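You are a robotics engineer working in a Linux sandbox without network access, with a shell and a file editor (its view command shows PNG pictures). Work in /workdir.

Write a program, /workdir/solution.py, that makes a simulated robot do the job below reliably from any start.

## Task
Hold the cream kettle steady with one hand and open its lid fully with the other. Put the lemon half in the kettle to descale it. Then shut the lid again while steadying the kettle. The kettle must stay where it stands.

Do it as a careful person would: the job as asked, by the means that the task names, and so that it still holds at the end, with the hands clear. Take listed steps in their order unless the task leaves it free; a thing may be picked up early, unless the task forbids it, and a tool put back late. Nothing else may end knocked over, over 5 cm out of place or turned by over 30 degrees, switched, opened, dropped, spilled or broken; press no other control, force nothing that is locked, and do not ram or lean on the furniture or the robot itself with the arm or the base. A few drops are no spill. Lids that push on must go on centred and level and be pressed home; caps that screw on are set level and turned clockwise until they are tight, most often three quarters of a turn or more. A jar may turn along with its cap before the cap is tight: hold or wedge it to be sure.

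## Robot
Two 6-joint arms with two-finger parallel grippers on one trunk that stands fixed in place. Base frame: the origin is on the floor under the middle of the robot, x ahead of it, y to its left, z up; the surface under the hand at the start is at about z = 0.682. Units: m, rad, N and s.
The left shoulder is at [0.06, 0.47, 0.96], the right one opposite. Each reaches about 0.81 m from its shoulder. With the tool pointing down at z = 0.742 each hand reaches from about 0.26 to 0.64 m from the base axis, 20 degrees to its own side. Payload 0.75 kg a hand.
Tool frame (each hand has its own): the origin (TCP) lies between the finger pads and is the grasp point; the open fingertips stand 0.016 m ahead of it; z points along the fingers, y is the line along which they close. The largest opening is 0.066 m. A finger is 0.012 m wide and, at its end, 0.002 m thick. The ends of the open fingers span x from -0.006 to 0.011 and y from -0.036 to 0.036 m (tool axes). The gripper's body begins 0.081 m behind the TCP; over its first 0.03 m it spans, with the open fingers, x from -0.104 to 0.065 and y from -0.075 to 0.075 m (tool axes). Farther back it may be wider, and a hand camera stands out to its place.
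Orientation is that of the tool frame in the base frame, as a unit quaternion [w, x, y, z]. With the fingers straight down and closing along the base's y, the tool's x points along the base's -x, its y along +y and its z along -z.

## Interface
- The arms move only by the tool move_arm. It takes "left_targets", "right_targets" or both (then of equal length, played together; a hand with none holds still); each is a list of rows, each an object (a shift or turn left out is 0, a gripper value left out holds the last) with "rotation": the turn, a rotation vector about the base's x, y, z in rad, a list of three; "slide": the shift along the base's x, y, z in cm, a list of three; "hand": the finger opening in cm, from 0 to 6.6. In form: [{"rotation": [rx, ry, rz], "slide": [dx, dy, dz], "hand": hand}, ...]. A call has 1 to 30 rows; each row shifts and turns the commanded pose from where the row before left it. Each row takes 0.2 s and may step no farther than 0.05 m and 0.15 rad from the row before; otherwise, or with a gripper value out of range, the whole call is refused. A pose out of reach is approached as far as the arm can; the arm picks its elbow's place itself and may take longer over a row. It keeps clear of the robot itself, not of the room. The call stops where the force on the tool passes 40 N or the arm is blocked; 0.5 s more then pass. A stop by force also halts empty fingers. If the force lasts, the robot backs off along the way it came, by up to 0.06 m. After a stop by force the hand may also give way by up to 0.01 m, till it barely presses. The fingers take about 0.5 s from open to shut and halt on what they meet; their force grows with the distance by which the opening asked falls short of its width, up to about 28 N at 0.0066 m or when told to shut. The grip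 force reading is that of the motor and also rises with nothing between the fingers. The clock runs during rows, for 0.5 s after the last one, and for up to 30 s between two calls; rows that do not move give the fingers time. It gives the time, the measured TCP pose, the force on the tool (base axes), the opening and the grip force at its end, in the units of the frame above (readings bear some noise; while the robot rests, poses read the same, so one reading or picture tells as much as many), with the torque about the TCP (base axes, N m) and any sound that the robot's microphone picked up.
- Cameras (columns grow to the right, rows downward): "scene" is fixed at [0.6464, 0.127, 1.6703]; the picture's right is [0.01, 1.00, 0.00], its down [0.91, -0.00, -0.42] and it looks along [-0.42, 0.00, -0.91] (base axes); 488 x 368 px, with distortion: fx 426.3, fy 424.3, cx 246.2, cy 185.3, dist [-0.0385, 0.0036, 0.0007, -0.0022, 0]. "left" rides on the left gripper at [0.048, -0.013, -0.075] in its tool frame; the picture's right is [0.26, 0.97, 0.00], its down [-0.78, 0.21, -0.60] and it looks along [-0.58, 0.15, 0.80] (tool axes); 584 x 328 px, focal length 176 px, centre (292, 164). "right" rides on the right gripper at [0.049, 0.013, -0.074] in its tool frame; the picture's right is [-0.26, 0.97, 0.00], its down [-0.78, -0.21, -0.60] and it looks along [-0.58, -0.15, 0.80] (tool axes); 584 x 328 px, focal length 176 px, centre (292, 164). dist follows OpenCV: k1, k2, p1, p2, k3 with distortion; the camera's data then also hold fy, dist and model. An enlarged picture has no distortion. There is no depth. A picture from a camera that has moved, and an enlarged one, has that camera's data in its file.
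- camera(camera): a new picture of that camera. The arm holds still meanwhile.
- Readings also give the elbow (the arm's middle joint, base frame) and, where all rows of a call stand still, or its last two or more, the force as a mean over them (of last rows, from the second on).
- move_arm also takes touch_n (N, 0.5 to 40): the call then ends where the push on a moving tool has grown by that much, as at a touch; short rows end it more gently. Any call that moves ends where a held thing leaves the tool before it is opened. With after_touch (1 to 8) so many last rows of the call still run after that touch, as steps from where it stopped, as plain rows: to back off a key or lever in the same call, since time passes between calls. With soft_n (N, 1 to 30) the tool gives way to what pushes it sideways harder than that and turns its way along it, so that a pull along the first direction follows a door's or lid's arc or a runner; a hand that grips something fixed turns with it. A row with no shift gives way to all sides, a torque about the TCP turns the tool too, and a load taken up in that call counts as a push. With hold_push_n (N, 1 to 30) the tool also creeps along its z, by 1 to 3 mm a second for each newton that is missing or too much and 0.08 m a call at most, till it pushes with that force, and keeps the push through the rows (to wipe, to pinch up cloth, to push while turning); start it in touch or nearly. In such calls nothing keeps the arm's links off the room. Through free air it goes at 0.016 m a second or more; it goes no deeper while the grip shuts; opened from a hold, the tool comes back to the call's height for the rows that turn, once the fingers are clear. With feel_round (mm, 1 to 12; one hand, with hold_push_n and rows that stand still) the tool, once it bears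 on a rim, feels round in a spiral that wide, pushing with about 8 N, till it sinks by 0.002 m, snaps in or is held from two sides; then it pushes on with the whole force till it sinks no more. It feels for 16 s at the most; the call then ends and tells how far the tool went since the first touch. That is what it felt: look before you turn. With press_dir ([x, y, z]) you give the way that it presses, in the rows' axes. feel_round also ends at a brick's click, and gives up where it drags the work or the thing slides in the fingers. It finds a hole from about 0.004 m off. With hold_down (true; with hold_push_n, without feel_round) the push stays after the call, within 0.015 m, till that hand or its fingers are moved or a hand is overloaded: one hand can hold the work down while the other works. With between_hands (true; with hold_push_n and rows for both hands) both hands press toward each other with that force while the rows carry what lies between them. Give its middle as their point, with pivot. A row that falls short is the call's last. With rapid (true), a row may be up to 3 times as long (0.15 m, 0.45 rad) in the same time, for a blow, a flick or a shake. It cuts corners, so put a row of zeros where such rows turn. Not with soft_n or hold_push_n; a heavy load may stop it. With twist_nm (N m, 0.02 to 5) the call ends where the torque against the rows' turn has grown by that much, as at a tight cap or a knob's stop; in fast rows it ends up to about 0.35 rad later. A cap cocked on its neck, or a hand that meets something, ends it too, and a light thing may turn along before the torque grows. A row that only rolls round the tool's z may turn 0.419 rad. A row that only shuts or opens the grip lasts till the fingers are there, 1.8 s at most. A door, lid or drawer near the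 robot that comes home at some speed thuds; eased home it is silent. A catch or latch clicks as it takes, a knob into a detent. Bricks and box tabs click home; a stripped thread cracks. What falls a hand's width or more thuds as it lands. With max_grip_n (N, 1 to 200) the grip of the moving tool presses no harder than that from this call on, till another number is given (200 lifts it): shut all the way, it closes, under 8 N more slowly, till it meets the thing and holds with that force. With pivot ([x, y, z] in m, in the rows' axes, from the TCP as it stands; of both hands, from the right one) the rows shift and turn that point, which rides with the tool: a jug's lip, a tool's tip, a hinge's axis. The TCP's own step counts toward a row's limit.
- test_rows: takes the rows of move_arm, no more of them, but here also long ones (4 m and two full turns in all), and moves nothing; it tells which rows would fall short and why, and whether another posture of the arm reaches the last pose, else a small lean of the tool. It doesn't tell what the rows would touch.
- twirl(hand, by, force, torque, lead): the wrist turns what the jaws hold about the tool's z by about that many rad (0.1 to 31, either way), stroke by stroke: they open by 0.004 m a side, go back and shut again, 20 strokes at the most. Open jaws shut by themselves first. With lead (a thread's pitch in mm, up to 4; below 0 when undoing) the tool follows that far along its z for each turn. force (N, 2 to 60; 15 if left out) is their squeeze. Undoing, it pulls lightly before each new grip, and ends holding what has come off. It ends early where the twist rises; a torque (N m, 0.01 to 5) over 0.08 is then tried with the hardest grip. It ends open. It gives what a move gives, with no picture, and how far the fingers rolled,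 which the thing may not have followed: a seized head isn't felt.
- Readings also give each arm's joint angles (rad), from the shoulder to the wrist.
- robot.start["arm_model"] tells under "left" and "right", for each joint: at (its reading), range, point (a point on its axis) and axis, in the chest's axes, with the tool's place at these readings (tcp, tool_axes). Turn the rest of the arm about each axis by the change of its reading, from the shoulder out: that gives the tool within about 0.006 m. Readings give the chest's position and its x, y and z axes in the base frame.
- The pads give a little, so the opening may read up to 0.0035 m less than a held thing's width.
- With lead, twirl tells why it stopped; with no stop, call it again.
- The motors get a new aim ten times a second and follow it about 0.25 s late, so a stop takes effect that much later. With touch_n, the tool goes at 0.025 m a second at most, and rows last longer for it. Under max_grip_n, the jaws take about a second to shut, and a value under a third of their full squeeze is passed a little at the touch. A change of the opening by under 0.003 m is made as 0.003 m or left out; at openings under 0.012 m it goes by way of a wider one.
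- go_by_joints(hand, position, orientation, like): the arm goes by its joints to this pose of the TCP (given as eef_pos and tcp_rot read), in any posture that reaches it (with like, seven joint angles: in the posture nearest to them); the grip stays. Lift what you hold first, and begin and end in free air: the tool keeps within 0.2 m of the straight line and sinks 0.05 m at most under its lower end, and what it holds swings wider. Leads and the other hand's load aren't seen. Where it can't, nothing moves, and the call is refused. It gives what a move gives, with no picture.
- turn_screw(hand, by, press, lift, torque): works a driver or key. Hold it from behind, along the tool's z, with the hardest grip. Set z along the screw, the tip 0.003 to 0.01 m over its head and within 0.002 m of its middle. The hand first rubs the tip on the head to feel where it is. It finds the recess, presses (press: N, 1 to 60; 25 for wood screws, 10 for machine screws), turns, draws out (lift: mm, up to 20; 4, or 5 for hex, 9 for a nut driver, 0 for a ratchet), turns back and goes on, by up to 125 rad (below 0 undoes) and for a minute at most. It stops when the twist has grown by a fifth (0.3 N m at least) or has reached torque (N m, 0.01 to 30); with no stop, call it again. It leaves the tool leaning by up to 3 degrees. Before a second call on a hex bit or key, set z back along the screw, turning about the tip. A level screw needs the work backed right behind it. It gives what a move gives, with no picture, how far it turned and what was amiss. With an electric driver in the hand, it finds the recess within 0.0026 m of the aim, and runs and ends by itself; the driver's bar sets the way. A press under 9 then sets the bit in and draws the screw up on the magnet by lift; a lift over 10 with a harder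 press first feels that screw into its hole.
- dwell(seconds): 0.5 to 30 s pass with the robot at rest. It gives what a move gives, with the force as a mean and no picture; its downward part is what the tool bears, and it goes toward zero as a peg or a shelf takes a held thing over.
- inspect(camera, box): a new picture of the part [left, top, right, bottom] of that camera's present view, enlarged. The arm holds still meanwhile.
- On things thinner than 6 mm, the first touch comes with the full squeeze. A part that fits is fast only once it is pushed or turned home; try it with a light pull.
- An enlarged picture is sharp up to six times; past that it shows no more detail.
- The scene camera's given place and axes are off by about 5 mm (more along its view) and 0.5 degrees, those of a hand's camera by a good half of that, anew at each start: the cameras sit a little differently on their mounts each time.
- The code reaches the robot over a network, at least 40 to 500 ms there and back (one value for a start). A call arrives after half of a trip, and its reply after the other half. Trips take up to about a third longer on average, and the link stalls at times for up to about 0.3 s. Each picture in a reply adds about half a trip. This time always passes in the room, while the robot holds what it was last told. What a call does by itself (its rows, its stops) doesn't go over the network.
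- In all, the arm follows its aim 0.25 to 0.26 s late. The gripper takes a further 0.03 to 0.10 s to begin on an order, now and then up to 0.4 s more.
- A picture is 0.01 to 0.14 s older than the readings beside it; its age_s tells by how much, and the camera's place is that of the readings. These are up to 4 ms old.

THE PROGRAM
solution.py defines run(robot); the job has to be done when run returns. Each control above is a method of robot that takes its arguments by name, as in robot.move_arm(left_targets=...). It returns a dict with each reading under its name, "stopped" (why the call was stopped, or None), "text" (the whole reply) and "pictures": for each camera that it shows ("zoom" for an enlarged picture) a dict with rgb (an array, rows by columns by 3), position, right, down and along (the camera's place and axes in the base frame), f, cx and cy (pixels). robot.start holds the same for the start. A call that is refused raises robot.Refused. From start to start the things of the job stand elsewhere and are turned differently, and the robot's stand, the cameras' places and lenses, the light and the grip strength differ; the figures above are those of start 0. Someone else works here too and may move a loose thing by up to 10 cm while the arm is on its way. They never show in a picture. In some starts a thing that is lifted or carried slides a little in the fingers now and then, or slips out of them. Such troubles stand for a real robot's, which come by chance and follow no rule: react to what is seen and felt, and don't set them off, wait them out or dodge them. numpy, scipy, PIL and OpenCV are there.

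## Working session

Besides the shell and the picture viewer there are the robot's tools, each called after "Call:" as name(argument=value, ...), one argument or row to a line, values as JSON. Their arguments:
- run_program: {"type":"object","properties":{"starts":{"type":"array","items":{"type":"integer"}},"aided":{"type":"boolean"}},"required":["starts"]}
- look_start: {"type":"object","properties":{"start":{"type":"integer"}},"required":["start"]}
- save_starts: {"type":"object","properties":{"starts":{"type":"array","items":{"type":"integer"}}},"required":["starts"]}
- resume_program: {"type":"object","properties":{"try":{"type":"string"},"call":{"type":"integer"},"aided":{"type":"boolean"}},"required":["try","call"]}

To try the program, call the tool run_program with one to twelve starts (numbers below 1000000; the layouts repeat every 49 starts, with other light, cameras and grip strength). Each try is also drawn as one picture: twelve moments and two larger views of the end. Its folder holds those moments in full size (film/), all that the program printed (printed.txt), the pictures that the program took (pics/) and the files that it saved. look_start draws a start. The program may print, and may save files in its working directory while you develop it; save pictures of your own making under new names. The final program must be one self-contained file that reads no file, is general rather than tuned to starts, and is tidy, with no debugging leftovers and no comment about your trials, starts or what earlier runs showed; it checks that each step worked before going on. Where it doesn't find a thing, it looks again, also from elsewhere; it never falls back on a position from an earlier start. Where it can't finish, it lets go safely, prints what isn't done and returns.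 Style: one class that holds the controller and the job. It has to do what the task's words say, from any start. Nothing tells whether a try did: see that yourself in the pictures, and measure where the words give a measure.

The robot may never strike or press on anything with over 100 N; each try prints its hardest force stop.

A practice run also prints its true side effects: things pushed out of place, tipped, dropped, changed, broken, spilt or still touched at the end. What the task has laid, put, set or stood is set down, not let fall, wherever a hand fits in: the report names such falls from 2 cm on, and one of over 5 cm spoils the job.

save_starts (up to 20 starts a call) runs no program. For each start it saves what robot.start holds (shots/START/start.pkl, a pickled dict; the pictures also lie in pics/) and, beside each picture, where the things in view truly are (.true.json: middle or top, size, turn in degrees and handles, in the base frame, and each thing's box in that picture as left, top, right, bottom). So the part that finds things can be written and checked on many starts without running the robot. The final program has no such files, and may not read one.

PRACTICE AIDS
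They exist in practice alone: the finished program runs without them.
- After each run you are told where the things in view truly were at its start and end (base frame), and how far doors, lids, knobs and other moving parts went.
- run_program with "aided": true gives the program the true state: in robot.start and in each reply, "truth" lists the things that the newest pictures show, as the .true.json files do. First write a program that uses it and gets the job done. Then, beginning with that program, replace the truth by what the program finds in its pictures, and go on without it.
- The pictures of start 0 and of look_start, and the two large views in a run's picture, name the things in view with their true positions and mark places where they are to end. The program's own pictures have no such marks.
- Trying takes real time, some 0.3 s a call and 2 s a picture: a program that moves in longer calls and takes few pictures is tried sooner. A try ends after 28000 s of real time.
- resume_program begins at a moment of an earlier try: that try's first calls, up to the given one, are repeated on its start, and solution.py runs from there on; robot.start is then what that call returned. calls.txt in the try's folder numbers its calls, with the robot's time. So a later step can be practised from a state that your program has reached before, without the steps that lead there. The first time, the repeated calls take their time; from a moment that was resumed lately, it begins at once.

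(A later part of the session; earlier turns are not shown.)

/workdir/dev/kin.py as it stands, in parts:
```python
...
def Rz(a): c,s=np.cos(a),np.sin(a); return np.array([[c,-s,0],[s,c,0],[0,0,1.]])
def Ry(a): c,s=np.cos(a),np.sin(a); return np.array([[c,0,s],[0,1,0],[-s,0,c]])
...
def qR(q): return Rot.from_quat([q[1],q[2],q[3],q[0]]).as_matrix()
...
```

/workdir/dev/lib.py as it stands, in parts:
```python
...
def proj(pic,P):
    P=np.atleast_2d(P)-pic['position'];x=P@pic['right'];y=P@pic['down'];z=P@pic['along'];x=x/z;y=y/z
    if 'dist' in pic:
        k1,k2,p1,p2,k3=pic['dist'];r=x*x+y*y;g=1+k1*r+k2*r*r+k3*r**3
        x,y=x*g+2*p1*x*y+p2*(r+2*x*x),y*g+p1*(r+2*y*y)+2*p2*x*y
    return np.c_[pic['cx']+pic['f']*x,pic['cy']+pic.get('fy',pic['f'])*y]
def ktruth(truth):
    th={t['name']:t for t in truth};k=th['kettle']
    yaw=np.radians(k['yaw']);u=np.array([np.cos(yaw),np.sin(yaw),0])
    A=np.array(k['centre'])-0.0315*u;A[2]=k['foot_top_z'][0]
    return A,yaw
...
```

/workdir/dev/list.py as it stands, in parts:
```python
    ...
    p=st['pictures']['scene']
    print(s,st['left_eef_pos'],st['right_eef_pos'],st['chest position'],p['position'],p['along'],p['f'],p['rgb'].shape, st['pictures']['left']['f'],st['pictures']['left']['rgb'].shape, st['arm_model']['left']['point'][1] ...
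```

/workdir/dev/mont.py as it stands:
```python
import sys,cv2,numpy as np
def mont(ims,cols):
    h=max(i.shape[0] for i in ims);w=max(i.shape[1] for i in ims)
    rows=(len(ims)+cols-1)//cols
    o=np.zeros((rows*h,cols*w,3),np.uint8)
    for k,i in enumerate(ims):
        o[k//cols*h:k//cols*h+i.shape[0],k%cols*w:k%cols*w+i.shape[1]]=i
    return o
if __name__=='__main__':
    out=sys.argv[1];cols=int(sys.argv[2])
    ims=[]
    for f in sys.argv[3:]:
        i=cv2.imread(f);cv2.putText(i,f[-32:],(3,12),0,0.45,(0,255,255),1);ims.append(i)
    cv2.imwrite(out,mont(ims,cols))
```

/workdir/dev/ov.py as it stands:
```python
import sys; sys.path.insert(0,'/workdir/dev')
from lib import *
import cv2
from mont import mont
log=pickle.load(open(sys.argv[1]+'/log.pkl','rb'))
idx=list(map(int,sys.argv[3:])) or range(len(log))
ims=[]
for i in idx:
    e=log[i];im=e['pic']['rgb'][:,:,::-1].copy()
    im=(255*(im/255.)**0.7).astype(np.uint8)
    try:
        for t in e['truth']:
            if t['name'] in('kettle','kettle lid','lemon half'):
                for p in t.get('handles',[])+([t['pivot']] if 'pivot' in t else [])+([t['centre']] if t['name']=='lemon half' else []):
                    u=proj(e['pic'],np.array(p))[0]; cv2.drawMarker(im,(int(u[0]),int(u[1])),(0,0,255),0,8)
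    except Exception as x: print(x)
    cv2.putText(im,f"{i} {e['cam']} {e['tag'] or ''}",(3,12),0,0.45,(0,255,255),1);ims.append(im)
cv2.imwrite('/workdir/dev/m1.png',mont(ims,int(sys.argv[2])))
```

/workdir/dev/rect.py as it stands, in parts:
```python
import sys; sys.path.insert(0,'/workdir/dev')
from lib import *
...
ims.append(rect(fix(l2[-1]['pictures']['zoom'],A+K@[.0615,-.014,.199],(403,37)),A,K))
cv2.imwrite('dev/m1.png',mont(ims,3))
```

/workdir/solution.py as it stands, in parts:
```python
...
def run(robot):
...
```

Call:
run_program(
  starts=[24,29,11],
  aided=true,
)

```text
start 24: the program ran to its end; ended at 95 s after 66 calls; force stops 0; side effects: none; picture: runs/006_start24/film.png
truly, at the start (base frame, m): kettle middle [0.37, 0.089, 0.78], turned 173.0 degrees; kettle lid middle [0.398, 0.085, 0.881], turned to -0.0 degrees (shut 0.0, open 82.0); lemon half middle [0.424, -0.142, 0.695], turned -54.0 degrees; lid middle [0.52, 0.265, 0.777], turned -81.0 degrees; kettle switch middle [0.358, 0.188, 0.704], turned to -0.0 degrees (shut 0.0, open 14.0); apricot jam jar middle [0.52, 0.265, 0.731], turned -81.0 degrees; lid middle [0.63, 0.31, 0.777], turned -75.0 degrees; slice of bread middle [0.449, 0.46, 0.694]; strawberry jam jar middle [0.63, 0.31, 0.731], turned -75.0 degrees
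truly, at the end (base frame, m): kettle middle [0.37, 0.089, 0.78], turned 173.0 degrees; kettle lid middle [0.398, 0.085, 0.881], turned to -0.0 degrees (shut 0.0, open 82.0); lemon half middle [0.424, -0.142, 0.695], turned -54.0 degrees; lid middle [0.52, 0.265, 0.777], turned -81.0 degrees; slice of bread middle [0.449, 0.46, 0.694]; bread tray middle [0.45, 0.53, 0.704], turned -90.0 degrees
truly, parts that move: kettle lid turns from 0 (shut) to 82 (open) degrees: -0 at the start, -0 to -0 on the way, -0 at the end; kettle switch turns from 0 (shut) to 14 (open) degrees: -0 at the start, -0 to -0 on the way, -0 at the end; toaster browning dial turns from 0 (shut) to 180 (open) degrees: 90 at the start, 90 to 90 on the way, 90 at the end

start 29: the program ran to its end; ended at 73 s after 64 calls; force stops 0; side effects: none; picture: runs/006_start29/film.png
truly, at the start (base frame, m): kettle middle [0.476, 0.038, 0.78], turned -93.0 degrees; kettle lid middle [0.477, 0.066, 0.881], turned to -0.0 degrees (shut 0.0, open 82.0); lemon half middle [0.326, -0.073, 0.695], turned 156.0 degrees; lid middle [0.52, 0.265, 0.777], turned -81.0 degrees; kettle switch middle [0.378, 0.018, 0.704], turned to -0.0 degrees (shut 0.0, open 14.0); apricot jam jar middle [0.52, 0.265, 0.731], turned -81.0 degrees; lid middle [0.63, 0.31, 0.777], turned -75.0 degrees
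truly, at the end (base frame, m): kettle middle [0.476, 0.038, 0.78], turned -93.0 degrees; kettle lid middle [0.477, 0.066, 0.881], turned to -0.0 degrees (shut 0.0, open 82.0); lemon half middle [0.326, -0.073, 0.695], turned 156.0 degrees; lid middle [0.52, 0.265, 0.777], turned -81.0 degrees; bread tray middle [0.45, 0.53, 0.704], turned -90.0 degrees
truly, parts that move: kettle lid turns from 0 (shut) to 82 (open) degrees: -0 at the start, -0 to -0 on the way, -0 at the end; kettle switch turns from 0 (shut) to 14 (open) degrees: -0 at the start, -0 to -0 on the way, -0 at the end; toaster browning dial turns from 0 (shut) to 180 (open) degrees: 90 at the start, 90 to 90 on the way, 90 at the end; toaster lever slides from 0 (shut) to 60 (open) mm: -0 at the start, -0 to -0 on the way, -0 at the end

start 11: the program ran to its end; ended at 78 s after 64 calls; force stops 0; side effects: none; picture: runs/006_start11/film.png
truly, at the start (base frame, m): kettle middle [0.448, 0.099, 0.78], turned 1.0 degrees; kettle lid middle [0.42, 0.099, 0.881], turned to -0.0 degrees (shut 0.0, open 82.0); lemon half middle [0.485, -0.162, 0.695], turned -66.0 degrees; lid middle [0.52, 0.315, 0.777], turned -81.0 degrees; kettle switch middle [0.475, 0.003, 0.704], turned to -0.0 degrees (shut 0.0, open 14.0); apricot jam jar middle [0.52, 0.315, 0.731], turned -81.0 degrees
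truly, at the end (base frame, m): kettle middle [0.448, 0.099, 0.78], turned 1.0 degrees; kettle lid middle [0.42, 0.099, 0.881], turned to -0.0 degrees (shut 0.0, open 82.0); lemon half middle [0.485, -0.162, 0.695], turned -66.0 degrees; lid middle [0.52, 0.315, 0.777], turned -81.0 degrees; slice of bread middle [0.449, 0.51, 0.694]; bread tray middle [0.45, 0.58, 0.704], turned -90.0 degrees; toaster browning dial middle [0.573, 0.54, 0.751], turned to 90.0 degrees (shut 0.0, open 180.0); apricot jam jar middle [0.52, 0.315, 0.731], turned -81.0 degrees
truly, parts that move: kettle lid turns from 0 (shut) to 82 (open) degrees: -0 at the start, -0 to -0 on the way, -0 at the end; kettle switch turns from 0 (shut) to 14 (open) degrees: -0 at the start, -0 to -0 on the way, -0 at the end; toaster browning dial turns from 0 (shut) to 180 (open) degrees: 90 at the start, 90 to 90 on the way, 90 at the end; toaster lever slides from 0 (shut) to 60 (open) mm: -0 at the start, -0 to -0 on the way, -0 at the end
```

```bash
cd /workdir; cat > dev/rect2.py <<'E'
import sys; sys.path.insert(0,'/workdir/dev')
from lib import *
import cv2
from mont import mont
log=pickle.load(open('runs/006_start24/log.pkl','rb'))
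ims=[]
for k,e in enumerate([e for e in log if e['tag']=='grip']):
    pic=e['pic'];p=np.array(e['state']['right_eef_pos']);R=qR(e['state']['right_tcp_rot']);s=2400
    z,a=np.meshgrid(np.arange(-.26,.04,1/s),np.arange(.12,-.12,-1/s))
    L=np.c_[0*a.ravel(),a.ravel(),z.ravel()] if k<2 else np.c_[a.ravel(),0*a.ravel(),z.ravel()]
    uv=proj(pic,p+L@R.T).astype(np.float32);im=cv2.remap(pic['rgb'][:,:,::-1],uv[:,0].reshape(a.shape)-.5,uv[:,1].reshape(a.shape)-.5,cv2.INTER_CUBIC)
    im=(255*(im/255.)**0.55).astype(np.uint8)
    for i in np.arange(-.26,.04,.02):
        for j in np.arange(-.12,.121,.02): cv2.circle(im,(int((i+.26)*s),int((.12-j)*s)),1,(0,0,255),-1); cv2.putText(im,f'{j*100:.0f}',(0,int((.12-j)*s)+4),0,.4,(0,255,0))
        cv2.putText(im,f'{i*100:.0f}',(int((i+.26)*s)-5,12),0,.4,(0,255,0))
    print((pic['position']-p)@R)
    ims.append(im)
cv2.imwrite('dev/m1.png',mont(ims,2))
E
python3 dev/rect2.py
```

```text
[-0.65914889  0.16200259 -0.05914015]
[-0.66060321  0.16059491 -0.06121022]
[-0.16085642 -0.66233251 -0.06418148]
[-0.15846766 -0.66359295 -0.06536364]
```

View /workdir/dev/m1.png

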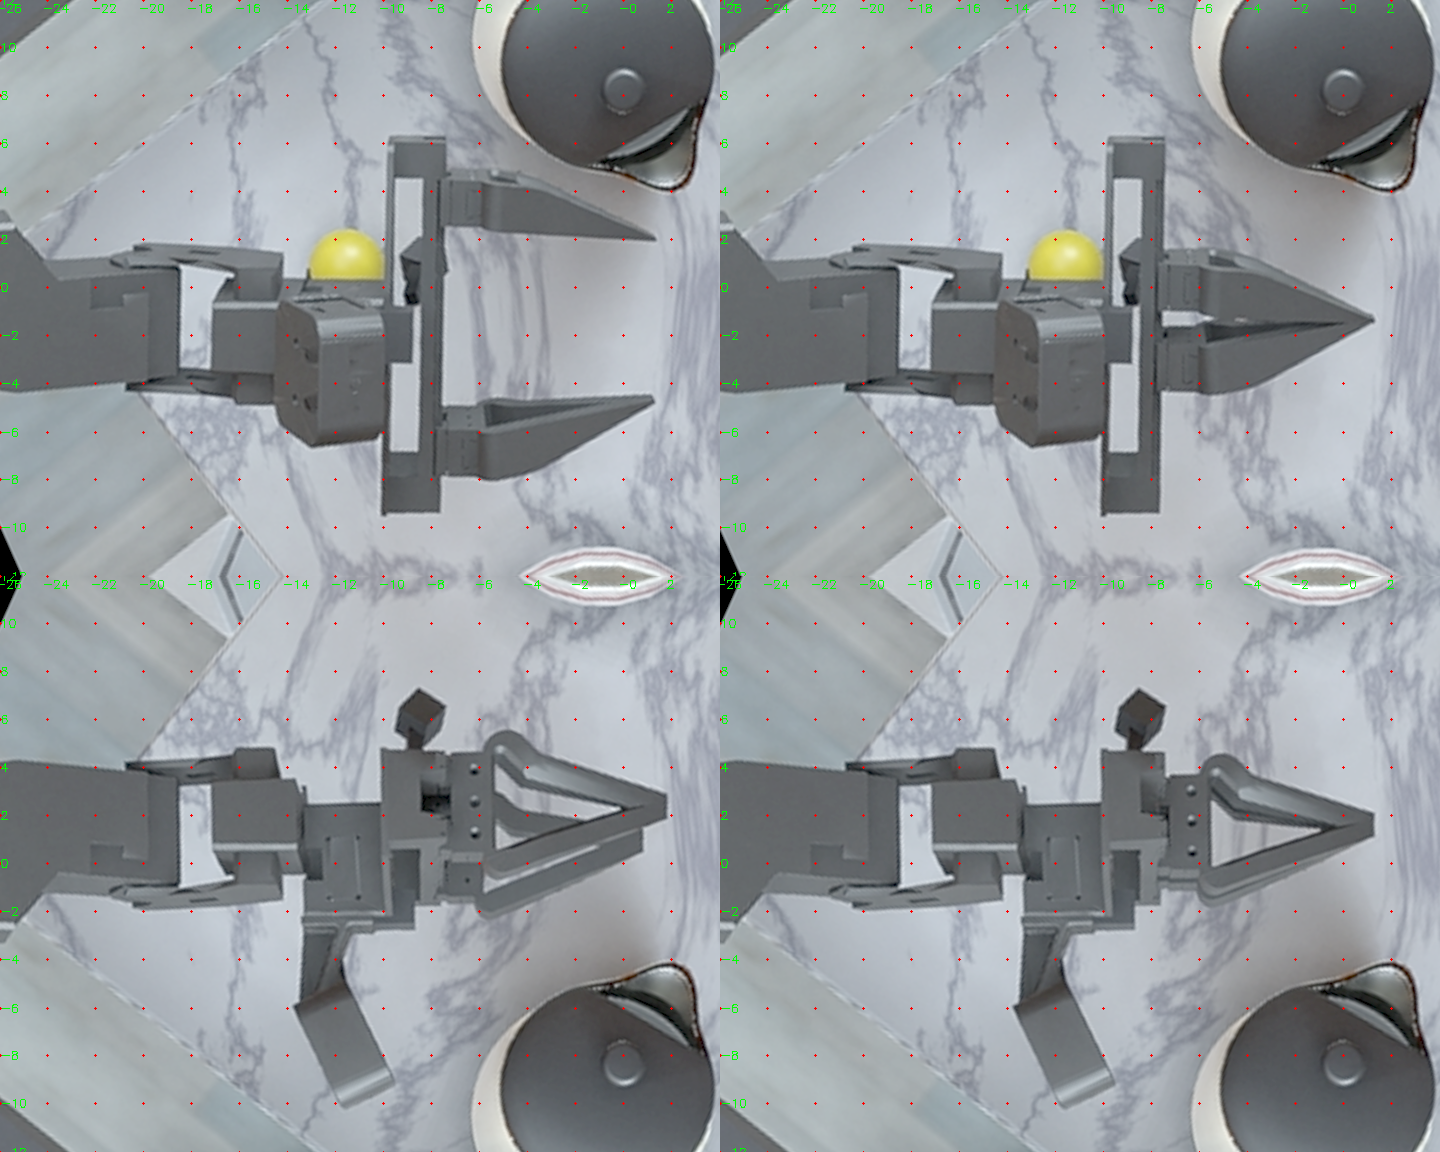

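```bash
cd /workdir; cat > dev/vis.py <<'E'
import numpy as np, cv2
from scipy.spatial.transform import Rotation as Rot
from scipy.interpolate import CubicSpline
from lib import proj,unit
from kin import Rz,Ry
def rings(prof,u=0.0,n=48):
    a=np.linspace(0,2*np.pi,n,endpoint=False)
    return np.vstack([np.c_[u+r*np.cos(a),r*np.sin(a),np.full(n,z)] for r,z in prof])
S0=dict(b0=.077,b1=.075,b2=.069,b3=.059,zf=.012,lr=.058,lz=.200,lt=.209,cut=-.047,kr=.012,kz=.224,kh=.0055,ku=-.0125,hr=.012,
 h0z=.172,h1u=.100,h1z=.174,h2u=.120,h2z=.165,h3u=.128,h3z=.14,h4u=.127,h4z=.09,h5u=.120,h5z=.06,h6u=.10,h6z=.047,h7z=.044,rr=.059,rz=.191)
PIV=np.array([.0615,0,.199])
class Model:
    def __init__(s,S):
        s.S=S;g=type('g',(),S)
        s.bz=[g.zf,.05,.11,g.rz];s.br=[g.b0,g.b1,g.b2,g.b3]
        zz=np.linspace(g.zf,g.rz,8);s.body=rings(zip(np.interp(zz,s.bz,s.br),zz))
        d=g.lt-g.lz
        s.lid=rings([(g.lr,.197),(g.lr,g.lz),(g.lr*.94,g.lz+d*.4),(g.lr*.75,g.lz+d*.7),(g.lr*.4,g.lz+d*.93)]);s.lid[:,0]=np.maximum(s.lid[:,0],g.cut)
        s.rim=rings([(g.rr,g.rz),(g.rr,.196)])
        a=np.linspace(-np.pi/2,np.pi/2,7)
        s.cap=rings(zip(g.kr-g.kh+g.kh*np.cos(a),g.kz+g.kh*np.sin(a)),g.ku,24)
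        c=np.array([[.055,g.h0z],[g.h1u,g.h1z],[g.h2u,g.h2z],[g.h3u,g.h3z],[g.h4u,g.h4z],[g.h5u,g.h5z],[g.h6u,g.h6z],[.07,g.h7z]])
        t=np.r_[0,np.cumsum([.045,.022,.026,.05,.031,.024,.03])];sp=CubicSpline(t,c,bc_type='natural');tt=np.linspace(0,t[-1],56)
        h=sp(tt);s.h=np.c_[h[:,0],0*tt,h[:,1]];h=sp(tt,1);s.ht=np.c_[h[:,0],0*tt,h[:,1]]
    def inside(s,P,ang):
        r=np.hypot(P[...,0],P[...,1]);z=P[...,2]
        body=(r<np.interp(z,s.bz,s.br)-.001)&(z>0)&(z<.196)
        Q=(P-PIV)@Ry(ang)+PIV
        lid=(np.hypot(Q[...,0],Q[...,1])<s.S['lr']-.002)&(Q[...,2]>.196)&(Q[...,2]<.203)
        return body|lid
def hull_pts(uv,P,step):
    i=cv2.convexHull(uv.astype(np.float32),returnPoints=False)[:,0];i=np.r_[i,i[0]]
    L=np.r_[0,np.cumsum(np.linalg.norm(np.diff(uv[i],axis=0),axis=1))]
    t=np.linspace(0,L[-1],max(12,int(L[-1]/step)),endpoint=False)
    k=np.clip(np.searchsorted(L,t,side='right')-1,0,len(i)-2);w=((t-L[k])/np.maximum(L[k+1]-L[k],1e-9))[:,None]
    q=uv[i[k]]*(1-w)+uv[i[k+1]]*w;d=np.roll(q,-1,0)-np.roll(q,1,0);n=np.c_[d[:,1],-d[:,0]];n/=np.linalg.norm(n,axis=1)[:,None]
    if np.sum(n*(q-q.mean(0)))<0:n=-n
    return (i[k],i[k+1],w),n
def ev(P,ix): return P[ix[0]]*(1-ix[2])+P[ix[1]]*ix[2]
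E
python3 - <<'E'
import sys; sys.path.insert(0,'/workdir/dev')
from lib import *
import cv2
from mont import mont
ims=[]
for s in(0,5,6,11,13,15):
    pic=pickle.load(open(f'/workdir/shots/{s}/start.pkl','rb'))['pictures']['scene'];im=(255*(pic['rgb'][:,:,::-1]/255.)**.6).astype(np.uint8).copy()
    for z in (0.833,0.80):
        P=np.array([[0.18,y,z] for y in np.linspace(-.6,.6,25)]+[[x,.6,z] for x in np.linspace(-.1,.18,7)])
        for u in proj(pic,P): cv2.circle(im,(int(u[0]),int(u[1])),1,(0,0,255) if z>.82 else (0,255,0),-1)
    ims.append(im)
cv2.imwrite('/workdir/dev/m2.png',mont(ims,3))
E
python3 dev/ov.py runs/006_start29 4 9 10 11 12 13 14 15 16 17 19 20 21 22 23 24 25
```

```text
(no output)
```

View /workdir/dev/m2.png

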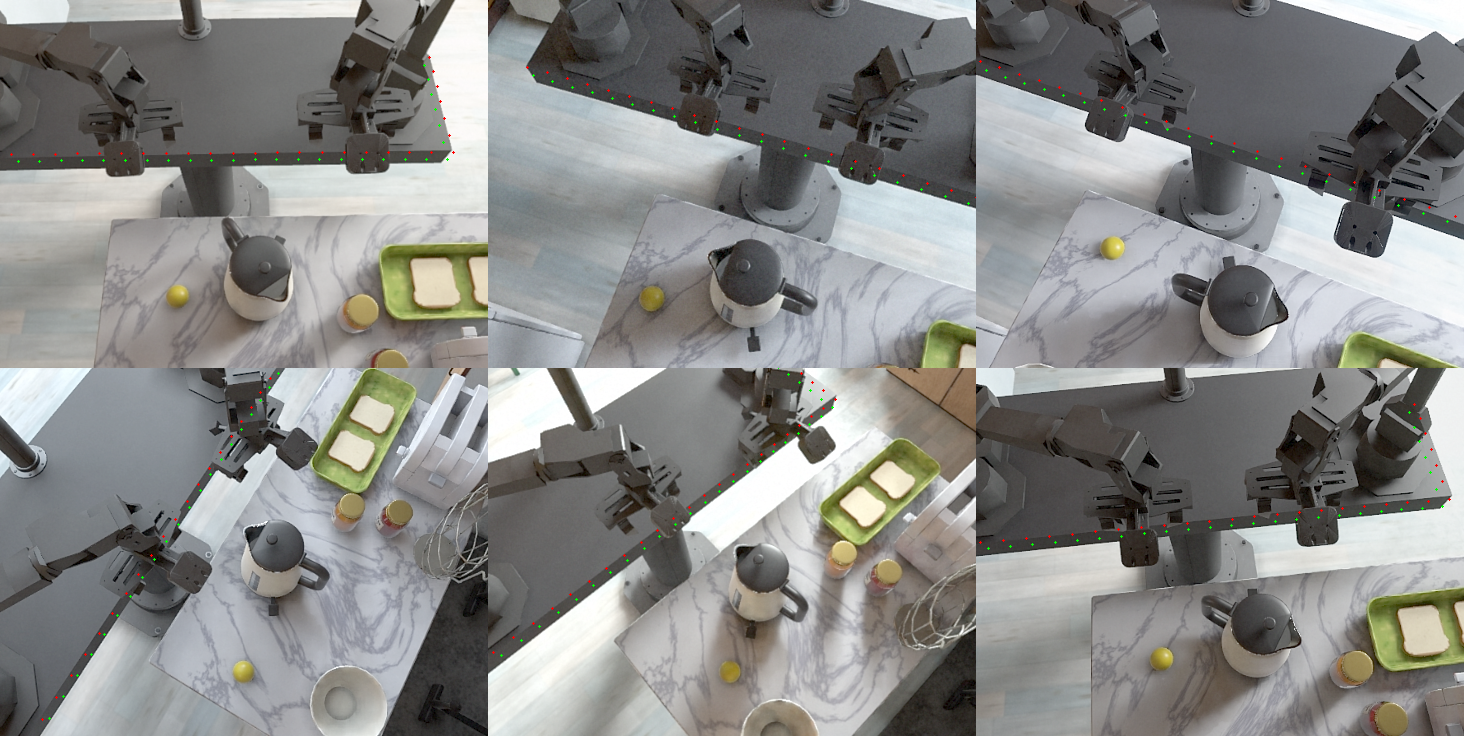

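View /workdir/dev/m1.png

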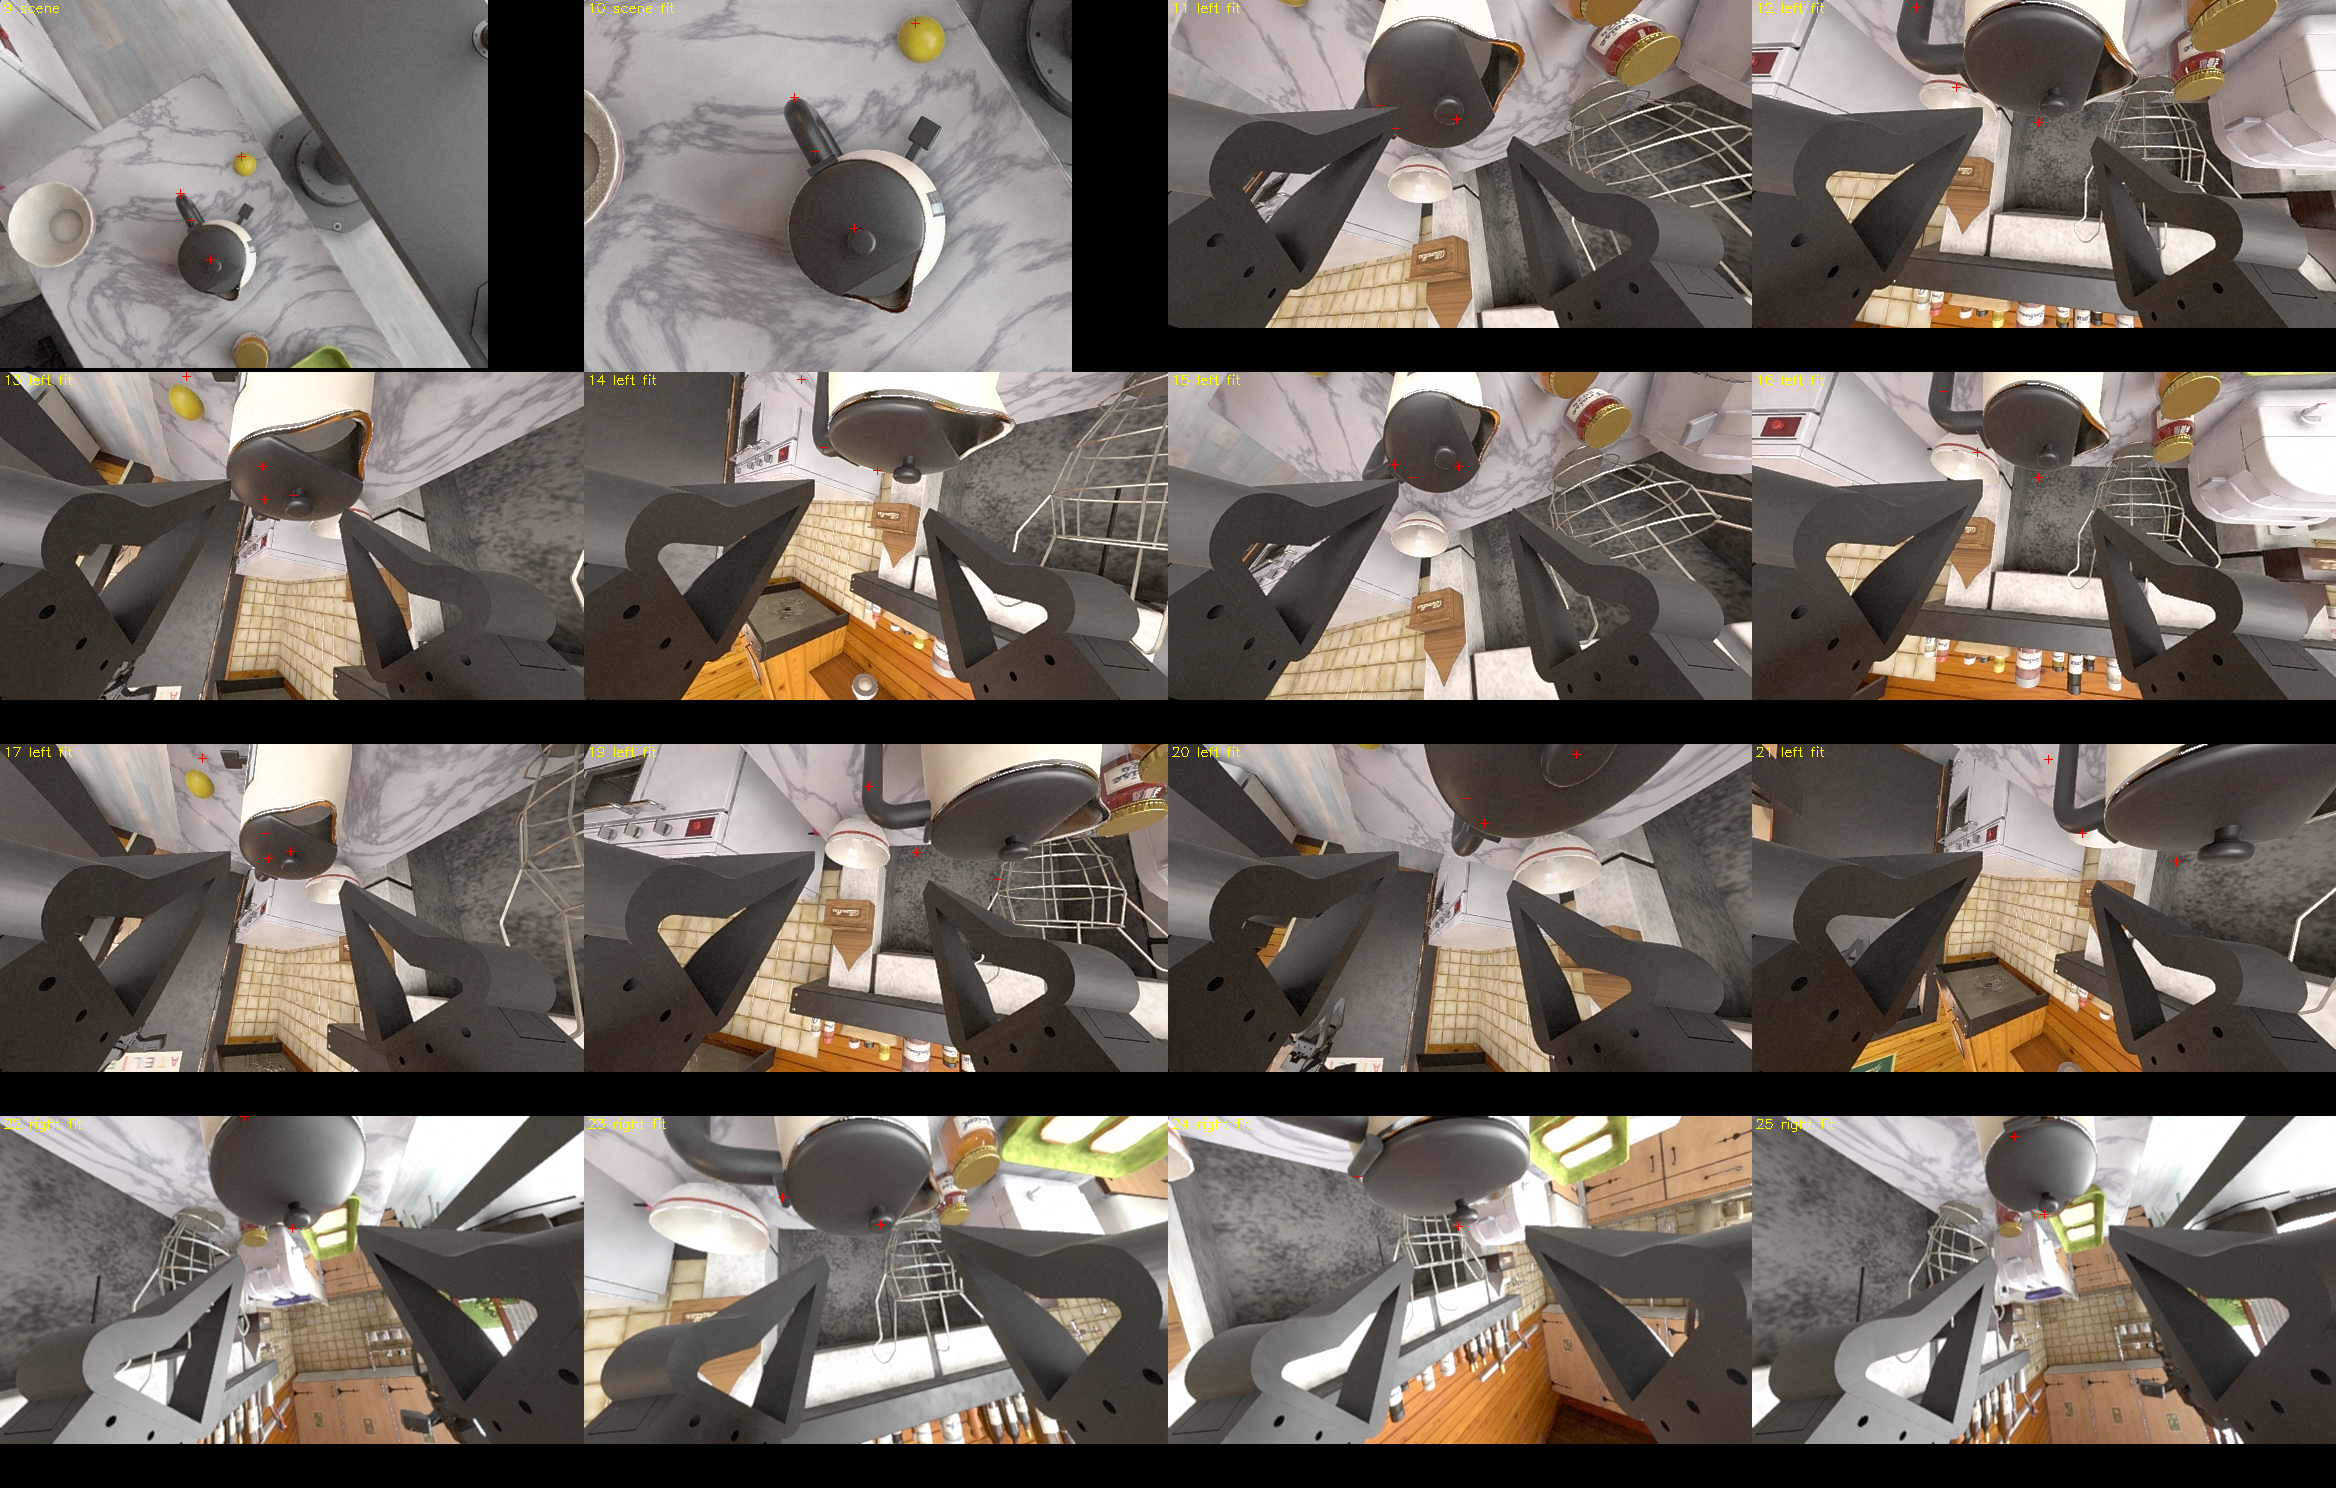

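```bash
cd /workdir; cat >> dev/vis.py <<'E'

def finger_cloud(gap):
    out=[]
    for s in(1,-1):
        out.append(np.array([[x*w,s*(gap/2+y),z] for z,w,ys in((.016,.008,(-.001,.004)),(-.045,.031,(0,.029)),(-.06,.031,(0,.029))) for x in(1,-1) for y in ys]))
    return out
def finger_mask(pic,p,R,gap):
    m=np.zeros(pic['rgb'].shape[:2],np.uint8)
    for c in finger_cloud(gap):
        uv=np.clip(proj(pic,p+c@R.T),-5000,5000);cv2.fillConvexPoly(m,cv2.convexHull(uv.astype(np.int32)),1)
    k=int(pic['f']*.035)*2+1
    return cv2.dilate(m,np.ones((k,k),np.uint8))>0
def clouds(M): return dict(body=M.body,lid=M.lid,cap=M.cap,rim=M.rim)
def outline(M,pic,R,t,ang,hidden=None,step=None,spec=False):
    cam=R.T@(pic['position']-t);Rl=Ry(ang);lidp=lambda P:(P-PIV)@Rl.T+PIV
    pr=lambda P:proj(pic,P@R.T+t)
    step=step or max(3,pic['f']*.005/np.linalg.norm(cam-[0,0,.19]))
    H,W=pic['rgb'].shape[:2];dark=np.zeros((H,W),np.uint8);items=[]
    for name,P in clouds(M).items():
        Q=lidp(P) if name in('lid','cap') else P
        ok=np.where((Q@R.T+t-pic['position'])@pic['along']>.015)[0]
        if len(ok)<10: continue
        uv=pr(Q[ok]);ix,n=hull_pts(uv,P,step*(.6 if name=='cap' else 1));ix=(ok[ix[0]],ok[ix[1]],ix[2]);X=ev(P,ix)
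        if name in('lid','cap'): cv2.fillConvexPoly(dark,cv2.convexHull(np.round(uv-.5).astype(np.int32)),1)
        keep={'body':X[:,2]<.175,'lid':X[:,0]>M.S['cut']+.002,'cap':X[:,0]<1,'rim':(X[:,0]>-.025)&((X[:,2]<M.S['rz']+.001)|(ang>.3))}[name]
        items.append((name,tuple(i[keep] for i in ix),X[keep],n[keep]))
    side=np.cross(M.ht,M.h-cam);side/=np.linalg.norm(side,axis=1)[:,None];ok=(M.h@R.T+t-pic['position'])@pic['along']>.03
    c=pr(M.h);k=np.where(ok)[0]
    for sg in(1,-1):
        X=M.h+sg*M.S['hr']*side;n=pr(X)-c;rad=np.linalg.norm(n,axis=1);tg=pr(X+M.ht*.001)-pr(X);m=np.c_[tg[:,1],-tg[:,0]];m*=np.sign((m*n).sum(1))[:,None];m/=np.linalg.norm(m,axis=1)[:,None]+1e-12
        items.append(('handle',(k,sg*side[k]),X[k],m[k]))
    vis=~occl(M,M.h,cam,ang)
    for i in k:
        if vis[i] and abs(c[i]).max()<3000: cv2.circle(dark,(int(c[i,0]*16-8),int(c[i,1]*16-8)),int(rad[i]*16),1,-1,shift=4)
    out=[]
    for name,ix,X,n in items:
        if not len(X): continue
        onlid=name in('lid','cap');Q=lidp(X) if onlid else X;uv=pr(Q)
        o=(uv+n*2.5).astype(int);keep=(o[:,0]>3)&(o[:,0]<W-4)&(o[:,1]>3)&(o[:,1]<H-4);o[~keep]=0
        if name!='body' and name!='cap': keep&=dark[o[:,1],o[:,0]]==0
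        if hidden is not None: keep&=~hidden[o[:,1],o[:,0]]
        keep&=~occl(M,Q,cam,ang)
        kind=np.full(len(X),{'body':1,'lid':0,'handle':0,'rim':3,'cap':0}[name])
        if name=='cap': kind[dark[o[:,1],o[:,0]]>0]=3
        if name=='body': kind[X[:,2]<M.S['zf']+.001]=2
        out.append((name,tuple(i[keep] for i in ix),X[keep],n[keep],kind[keep],np.full(keep.sum(),onlid)))
    if spec: return out
    return [np.concatenate([o[k] for o in out]) for k in(2,3,4,5)]
def occl(M,P,cam,ang):
    d=cam-P;d/=np.linalg.norm(d,axis=1)[:,None]
    s=np.r_[np.arange(.002,.03,.004),np.arange(.03,.22,.008)]
    far=np.linalg.norm(cam-P,axis=1)[:,None]>s
    return (M.inside(P[:,None]+d[:,None]*s[:,None],ang)&far).any(1)
def gradients(pic,blur=1.0):
    im=np.log(cv2.GaussianBlur(pic['rgb'].astype(np.float32),(0,0),blur)+12)
    ch=np.dstack([im.mean(2),1.5*((im[...,0]+im[...,1])/2-im[...,2])])
    return np.dstack([cv2.Sobel(ch,cv2.CV_32F,1,0,scale=1/8),cv2.Sobel(ch,cv2.CV_32F,0,1,scale=1/8)])
def response(G,uv,n,kind,m0=.03):
    g=cv2.remap(G,(uv[...,0]-.5).astype(np.float32),(uv[...,1]-.5).astype(np.float32),cv2.INTER_LINEAR,borderValue=0)
    nx,ny=n[:,0,None],n[:,1,None];k=kind[:,None]
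    a=g[...,0]*nx+g[...,2]*ny;b=g[...,1]*nx+g[...,3]*ny;cross=np.abs(g[...,0]*ny-g[...,2]*nx)
    e=np.where(k==0,np.maximum(a,-.3*a),np.where(k==1,np.maximum(-a,.7*a)+np.maximum(-b,0),np.where(k==2,np.maximum(-a,0),np.abs(a))))
    e=np.maximum(e-1.5*cross,0)
    return e/(e+m0),e
def place(x,X,onlid,R,t,ang,c0):
    Q=np.where(onlid[:,None],(X-PIV)@Ry(ang+x[6]).T+PIV,X)
    return (Q@R.T+t-c0)@Rot.from_rotvec(x[:3]).as_matrix().T+c0+x[3:6]
def pose_of(x,R,t,ang,c0):
    D=Rot.from_rotvec(x[:3]).as_matrix();return D@R,D@(t-c0)+c0+x[3:6],ang+x[6]
def jac(pic,x,X,onlid,n,R,t,ang,c0):
    uv=proj(pic,place(x,X,onlid,R,t,ang,c0))
    return uv,np.stack([((proj(pic,place(x+1e-5*e,X,onlid,R,t,ang,c0))-uv)*n).sum(1)/1e-5 for e in np.eye(7)],1)
def match(G,uv,n,kind,sig):
    s=np.arange(-np.ceil(2.5*sig)-1,np.ceil(2.5*sig)+1.1,.5)
    r,e=response(G,uv[:,None]+n[:,None]*s[:,None],n,kind)
    peak=np.zeros_like(r,bool);peak[:,1:-1]=(e[:,1:-1]>=e[:,:-2])&(e[:,1:-1]>e[:,2:])
    w=r*r*peak*np.exp(-s*s/2/sig**2);j=np.clip(w.argmax(1),1,len(s)-2);i=np.arange(len(j))
    den=e[i,j-1]-2*e[i,j]+e[i,j+1];sub=np.where(den<-1e-9,.25*(e[i,j-1]-e[i,j+1])/np.minimum(den,-1e-9),0)
    return s[j]+np.clip(sub,-.3,.3),w[i,j]
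def refine(M,pic,G,x,R,t,ang,c0,prior,hidden,sched):
    x=x.copy()
    for k,sig in enumerate(sched):
        X,n,kind,onlid=outline(M,pic,*pose_of(x,R,t,ang,c0),hidden)
        if len(X)<15: return x,0,0
        for _ in range(2):
            uv,J=jac(pic,x,X,onlid,n,R,t,ang,c0);d,w=match(G,uv,n,kind,sig);ww=w/(sig*1.5)**2
            Hs=J.T@(J*ww[:,None])+np.diag(1/prior**2)
            x+=np.linalg.solve(Hs,J.T@(ww*d)-x/prior**2)
    return x,w.mean(),len(w)
def fit(M,pic,R,t,ang,c0,prior,hidden=None,reach=.035,top=5):
    G=gradients(pic);X,n,kind,onlid=outline(M,pic,R,t,ang,None);x0=np.zeros(7)
    if len(X)<15: return R,t,ang,0,x0
    uv=proj(pic,place(x0,X,onlid,R,t,ang,c0));mid=place(x0,X,onlid,R,t,ang,c0).mean(0);depth=(mid-pic['position'])@pic['along']
    px=pic['f']/depth;span=reach*px;st=max(2,span/14);Gb=gradients(pic,st*.7)*(st*.7)**.5
    if hidden is not None: Gb[hidden]=0
    a=np.arange(-span,span+.1,st);D=np.stack(np.meshgrid(a,a),-1).reshape(-1,2);m=uv.mean(0);c=[]
    for roll in(-1,0,1):
      for sc in(-1,0,1):
        q=m+(uv-m)@Rz(roll*min(.08,prior[:3].max()))[:2,:2].T*(1+sc*.012/depth)
        S=(response(Gb,q[:,None]+D,n,kind)[0]**2).mean(0)*np.exp(-(D**2).sum(1)/span**2*.15)
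        for j in np.argsort(-S)[:12]: c.append((S[j],q+D[j]))
    c.sort(key=lambda e:-e[0]);picks=[]
    for s,q in c:
        if all(np.abs(q-p).mean()>1.2*st for p in picks): picks.append(q)
        if len(picks)==top: break
    best=None;_,J=jac(pic,x0,X,onlid,n,R,t,ang,c0)
    for q in picks:
        x=np.linalg.solve(J.T@J/25+np.diag(1/prior**2),J.T@((q-uv)*n).sum(1)/25)
        x,s,N=refine(M,pic,G,x,R,t,ang,c0,prior,hidden,(st*1.5,st,2,1.5,1.2))
        v=s*np.exp(-.004*np.sum((x/prior)**2))
        if best is None or v>best[0]: best=(v,x,s)
    return (*pose_of(best[1],R,t,ang,c0),best[2],best[1])
def draw(M,pic,R,t,ang,hidden=None,txt=''):
    im=(255*(pic['rgb'][:,:,::-1]/255.)**.7).astype(np.uint8).copy()
    X,n,kind,onlid=outline(M,pic,R,t,ang,hidden);uv=proj(pic,place(np.zeros(7),X,onlid,R,t,ang,t))
    for u,k in zip(uv,kind): cv2.circle(im,(int(u[0]*16-8),int(u[1]*16-8)),10,[(0,0,255),(255,0,0),(0,200,0),(0,255,255)][k],-1,shift=4)
    cv2.putText(im,txt,(3,im.shape[0]-6),0,.45,(0,255,255));return im
E
cat > dev/fitall.py <<'E'
import sys; sys.path.insert(0,'/workdir/dev')
from lib import *
from vis import *
from mont import mont
import time,os
S=pickle.load(open('dev/shape.pkl','rb')) if os.path.exists('dev/shape.pkl') else S0
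M=Model(S);res=[];ims=[]
for run in('006_start24','006_start29','006_start11','005_start36'):
    log=pickle.load(open(f'runs/{run}/log.pkl','rb'));A,yaw=ktruth(log[0]['truth'])
    for i,e in enumerate(log):
        if not(e['tag']=='fit' or (run[2]=='5' and i in(1,3,4,7,8,11,15))): continue
        pic=e['pic'];h=e['cam'];t0=time.time()
        if h=='scene': c0=A+[0,0,.19];pr=np.array([.01,.01,.03,.01,.01,.01,1e-5]);hid=None
        else:
            c0=np.array(e['state'][h+'_eef_pos']);pr=np.array([.05,.05,.05,.012,.012,.012,1e-5]);hid=finger_mask(pic,c0,qR(e['state'][h+'_tcp_rot']),e['state'][h+'_finger_gap'])
        R,t,ang,s,x=fit(M,pic,Rz(yaw),A,0,c0,pr,hid)
        res.append(dict(run=run,i=i,e=e,R0=Rz(yaw),t0=A,c0=c0,pr=pr,hid=hid,x=x,s=s))
        ims.append(draw(M,pic,R,t,0,hid,f'{len(res)-1} {h} {s:.2f} {np.round(np.degrees(x[:3]),1)} {np.round(x[3:6]*1000)} {time.time()-t0:.1f}s'))
pickle.dump(res,open('dev/fits.pkl','wb'));pickle.dump(ims,open('dev/ims.pkl','wb'))
print(len(res),np.round([r['s'] for r in res],2))
cv2.imwrite('dev/m1.png',mont(ims[::5][:12],3))
E
time python3 dev/fitall.py
```

```text
74 [0.43 0.53 0.46 0.39 0.5  0.59 0.51 0.51 0.47 0.48 0.48 0.42 0.51 0.4
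 0.41 0.41 0.44 0.45 0.38 0.47 0.42 0.44 0.4  0.48 0.57 0.39 0.45 0.45
 0.6  0.47 0.51 0.55 0.41 0.69 0.41 0.42 0.42 0.28 0.39 0.47 0.36 0.4
 0.41 0.43 0.38 0.46 0.53 0.52 0.43 0.42 0.58 0.55 0.46 0.43 0.71 0.6
 0.37 0.53 0.44 0.41 0.41 0.43 0.46 0.48 0.4  0.69 0.46 0.54 0.37 0.3
 0.45 0.34 0.38 0.46]
real	0m18.505s
user	0m16.550s
sys	0m1.945s
```

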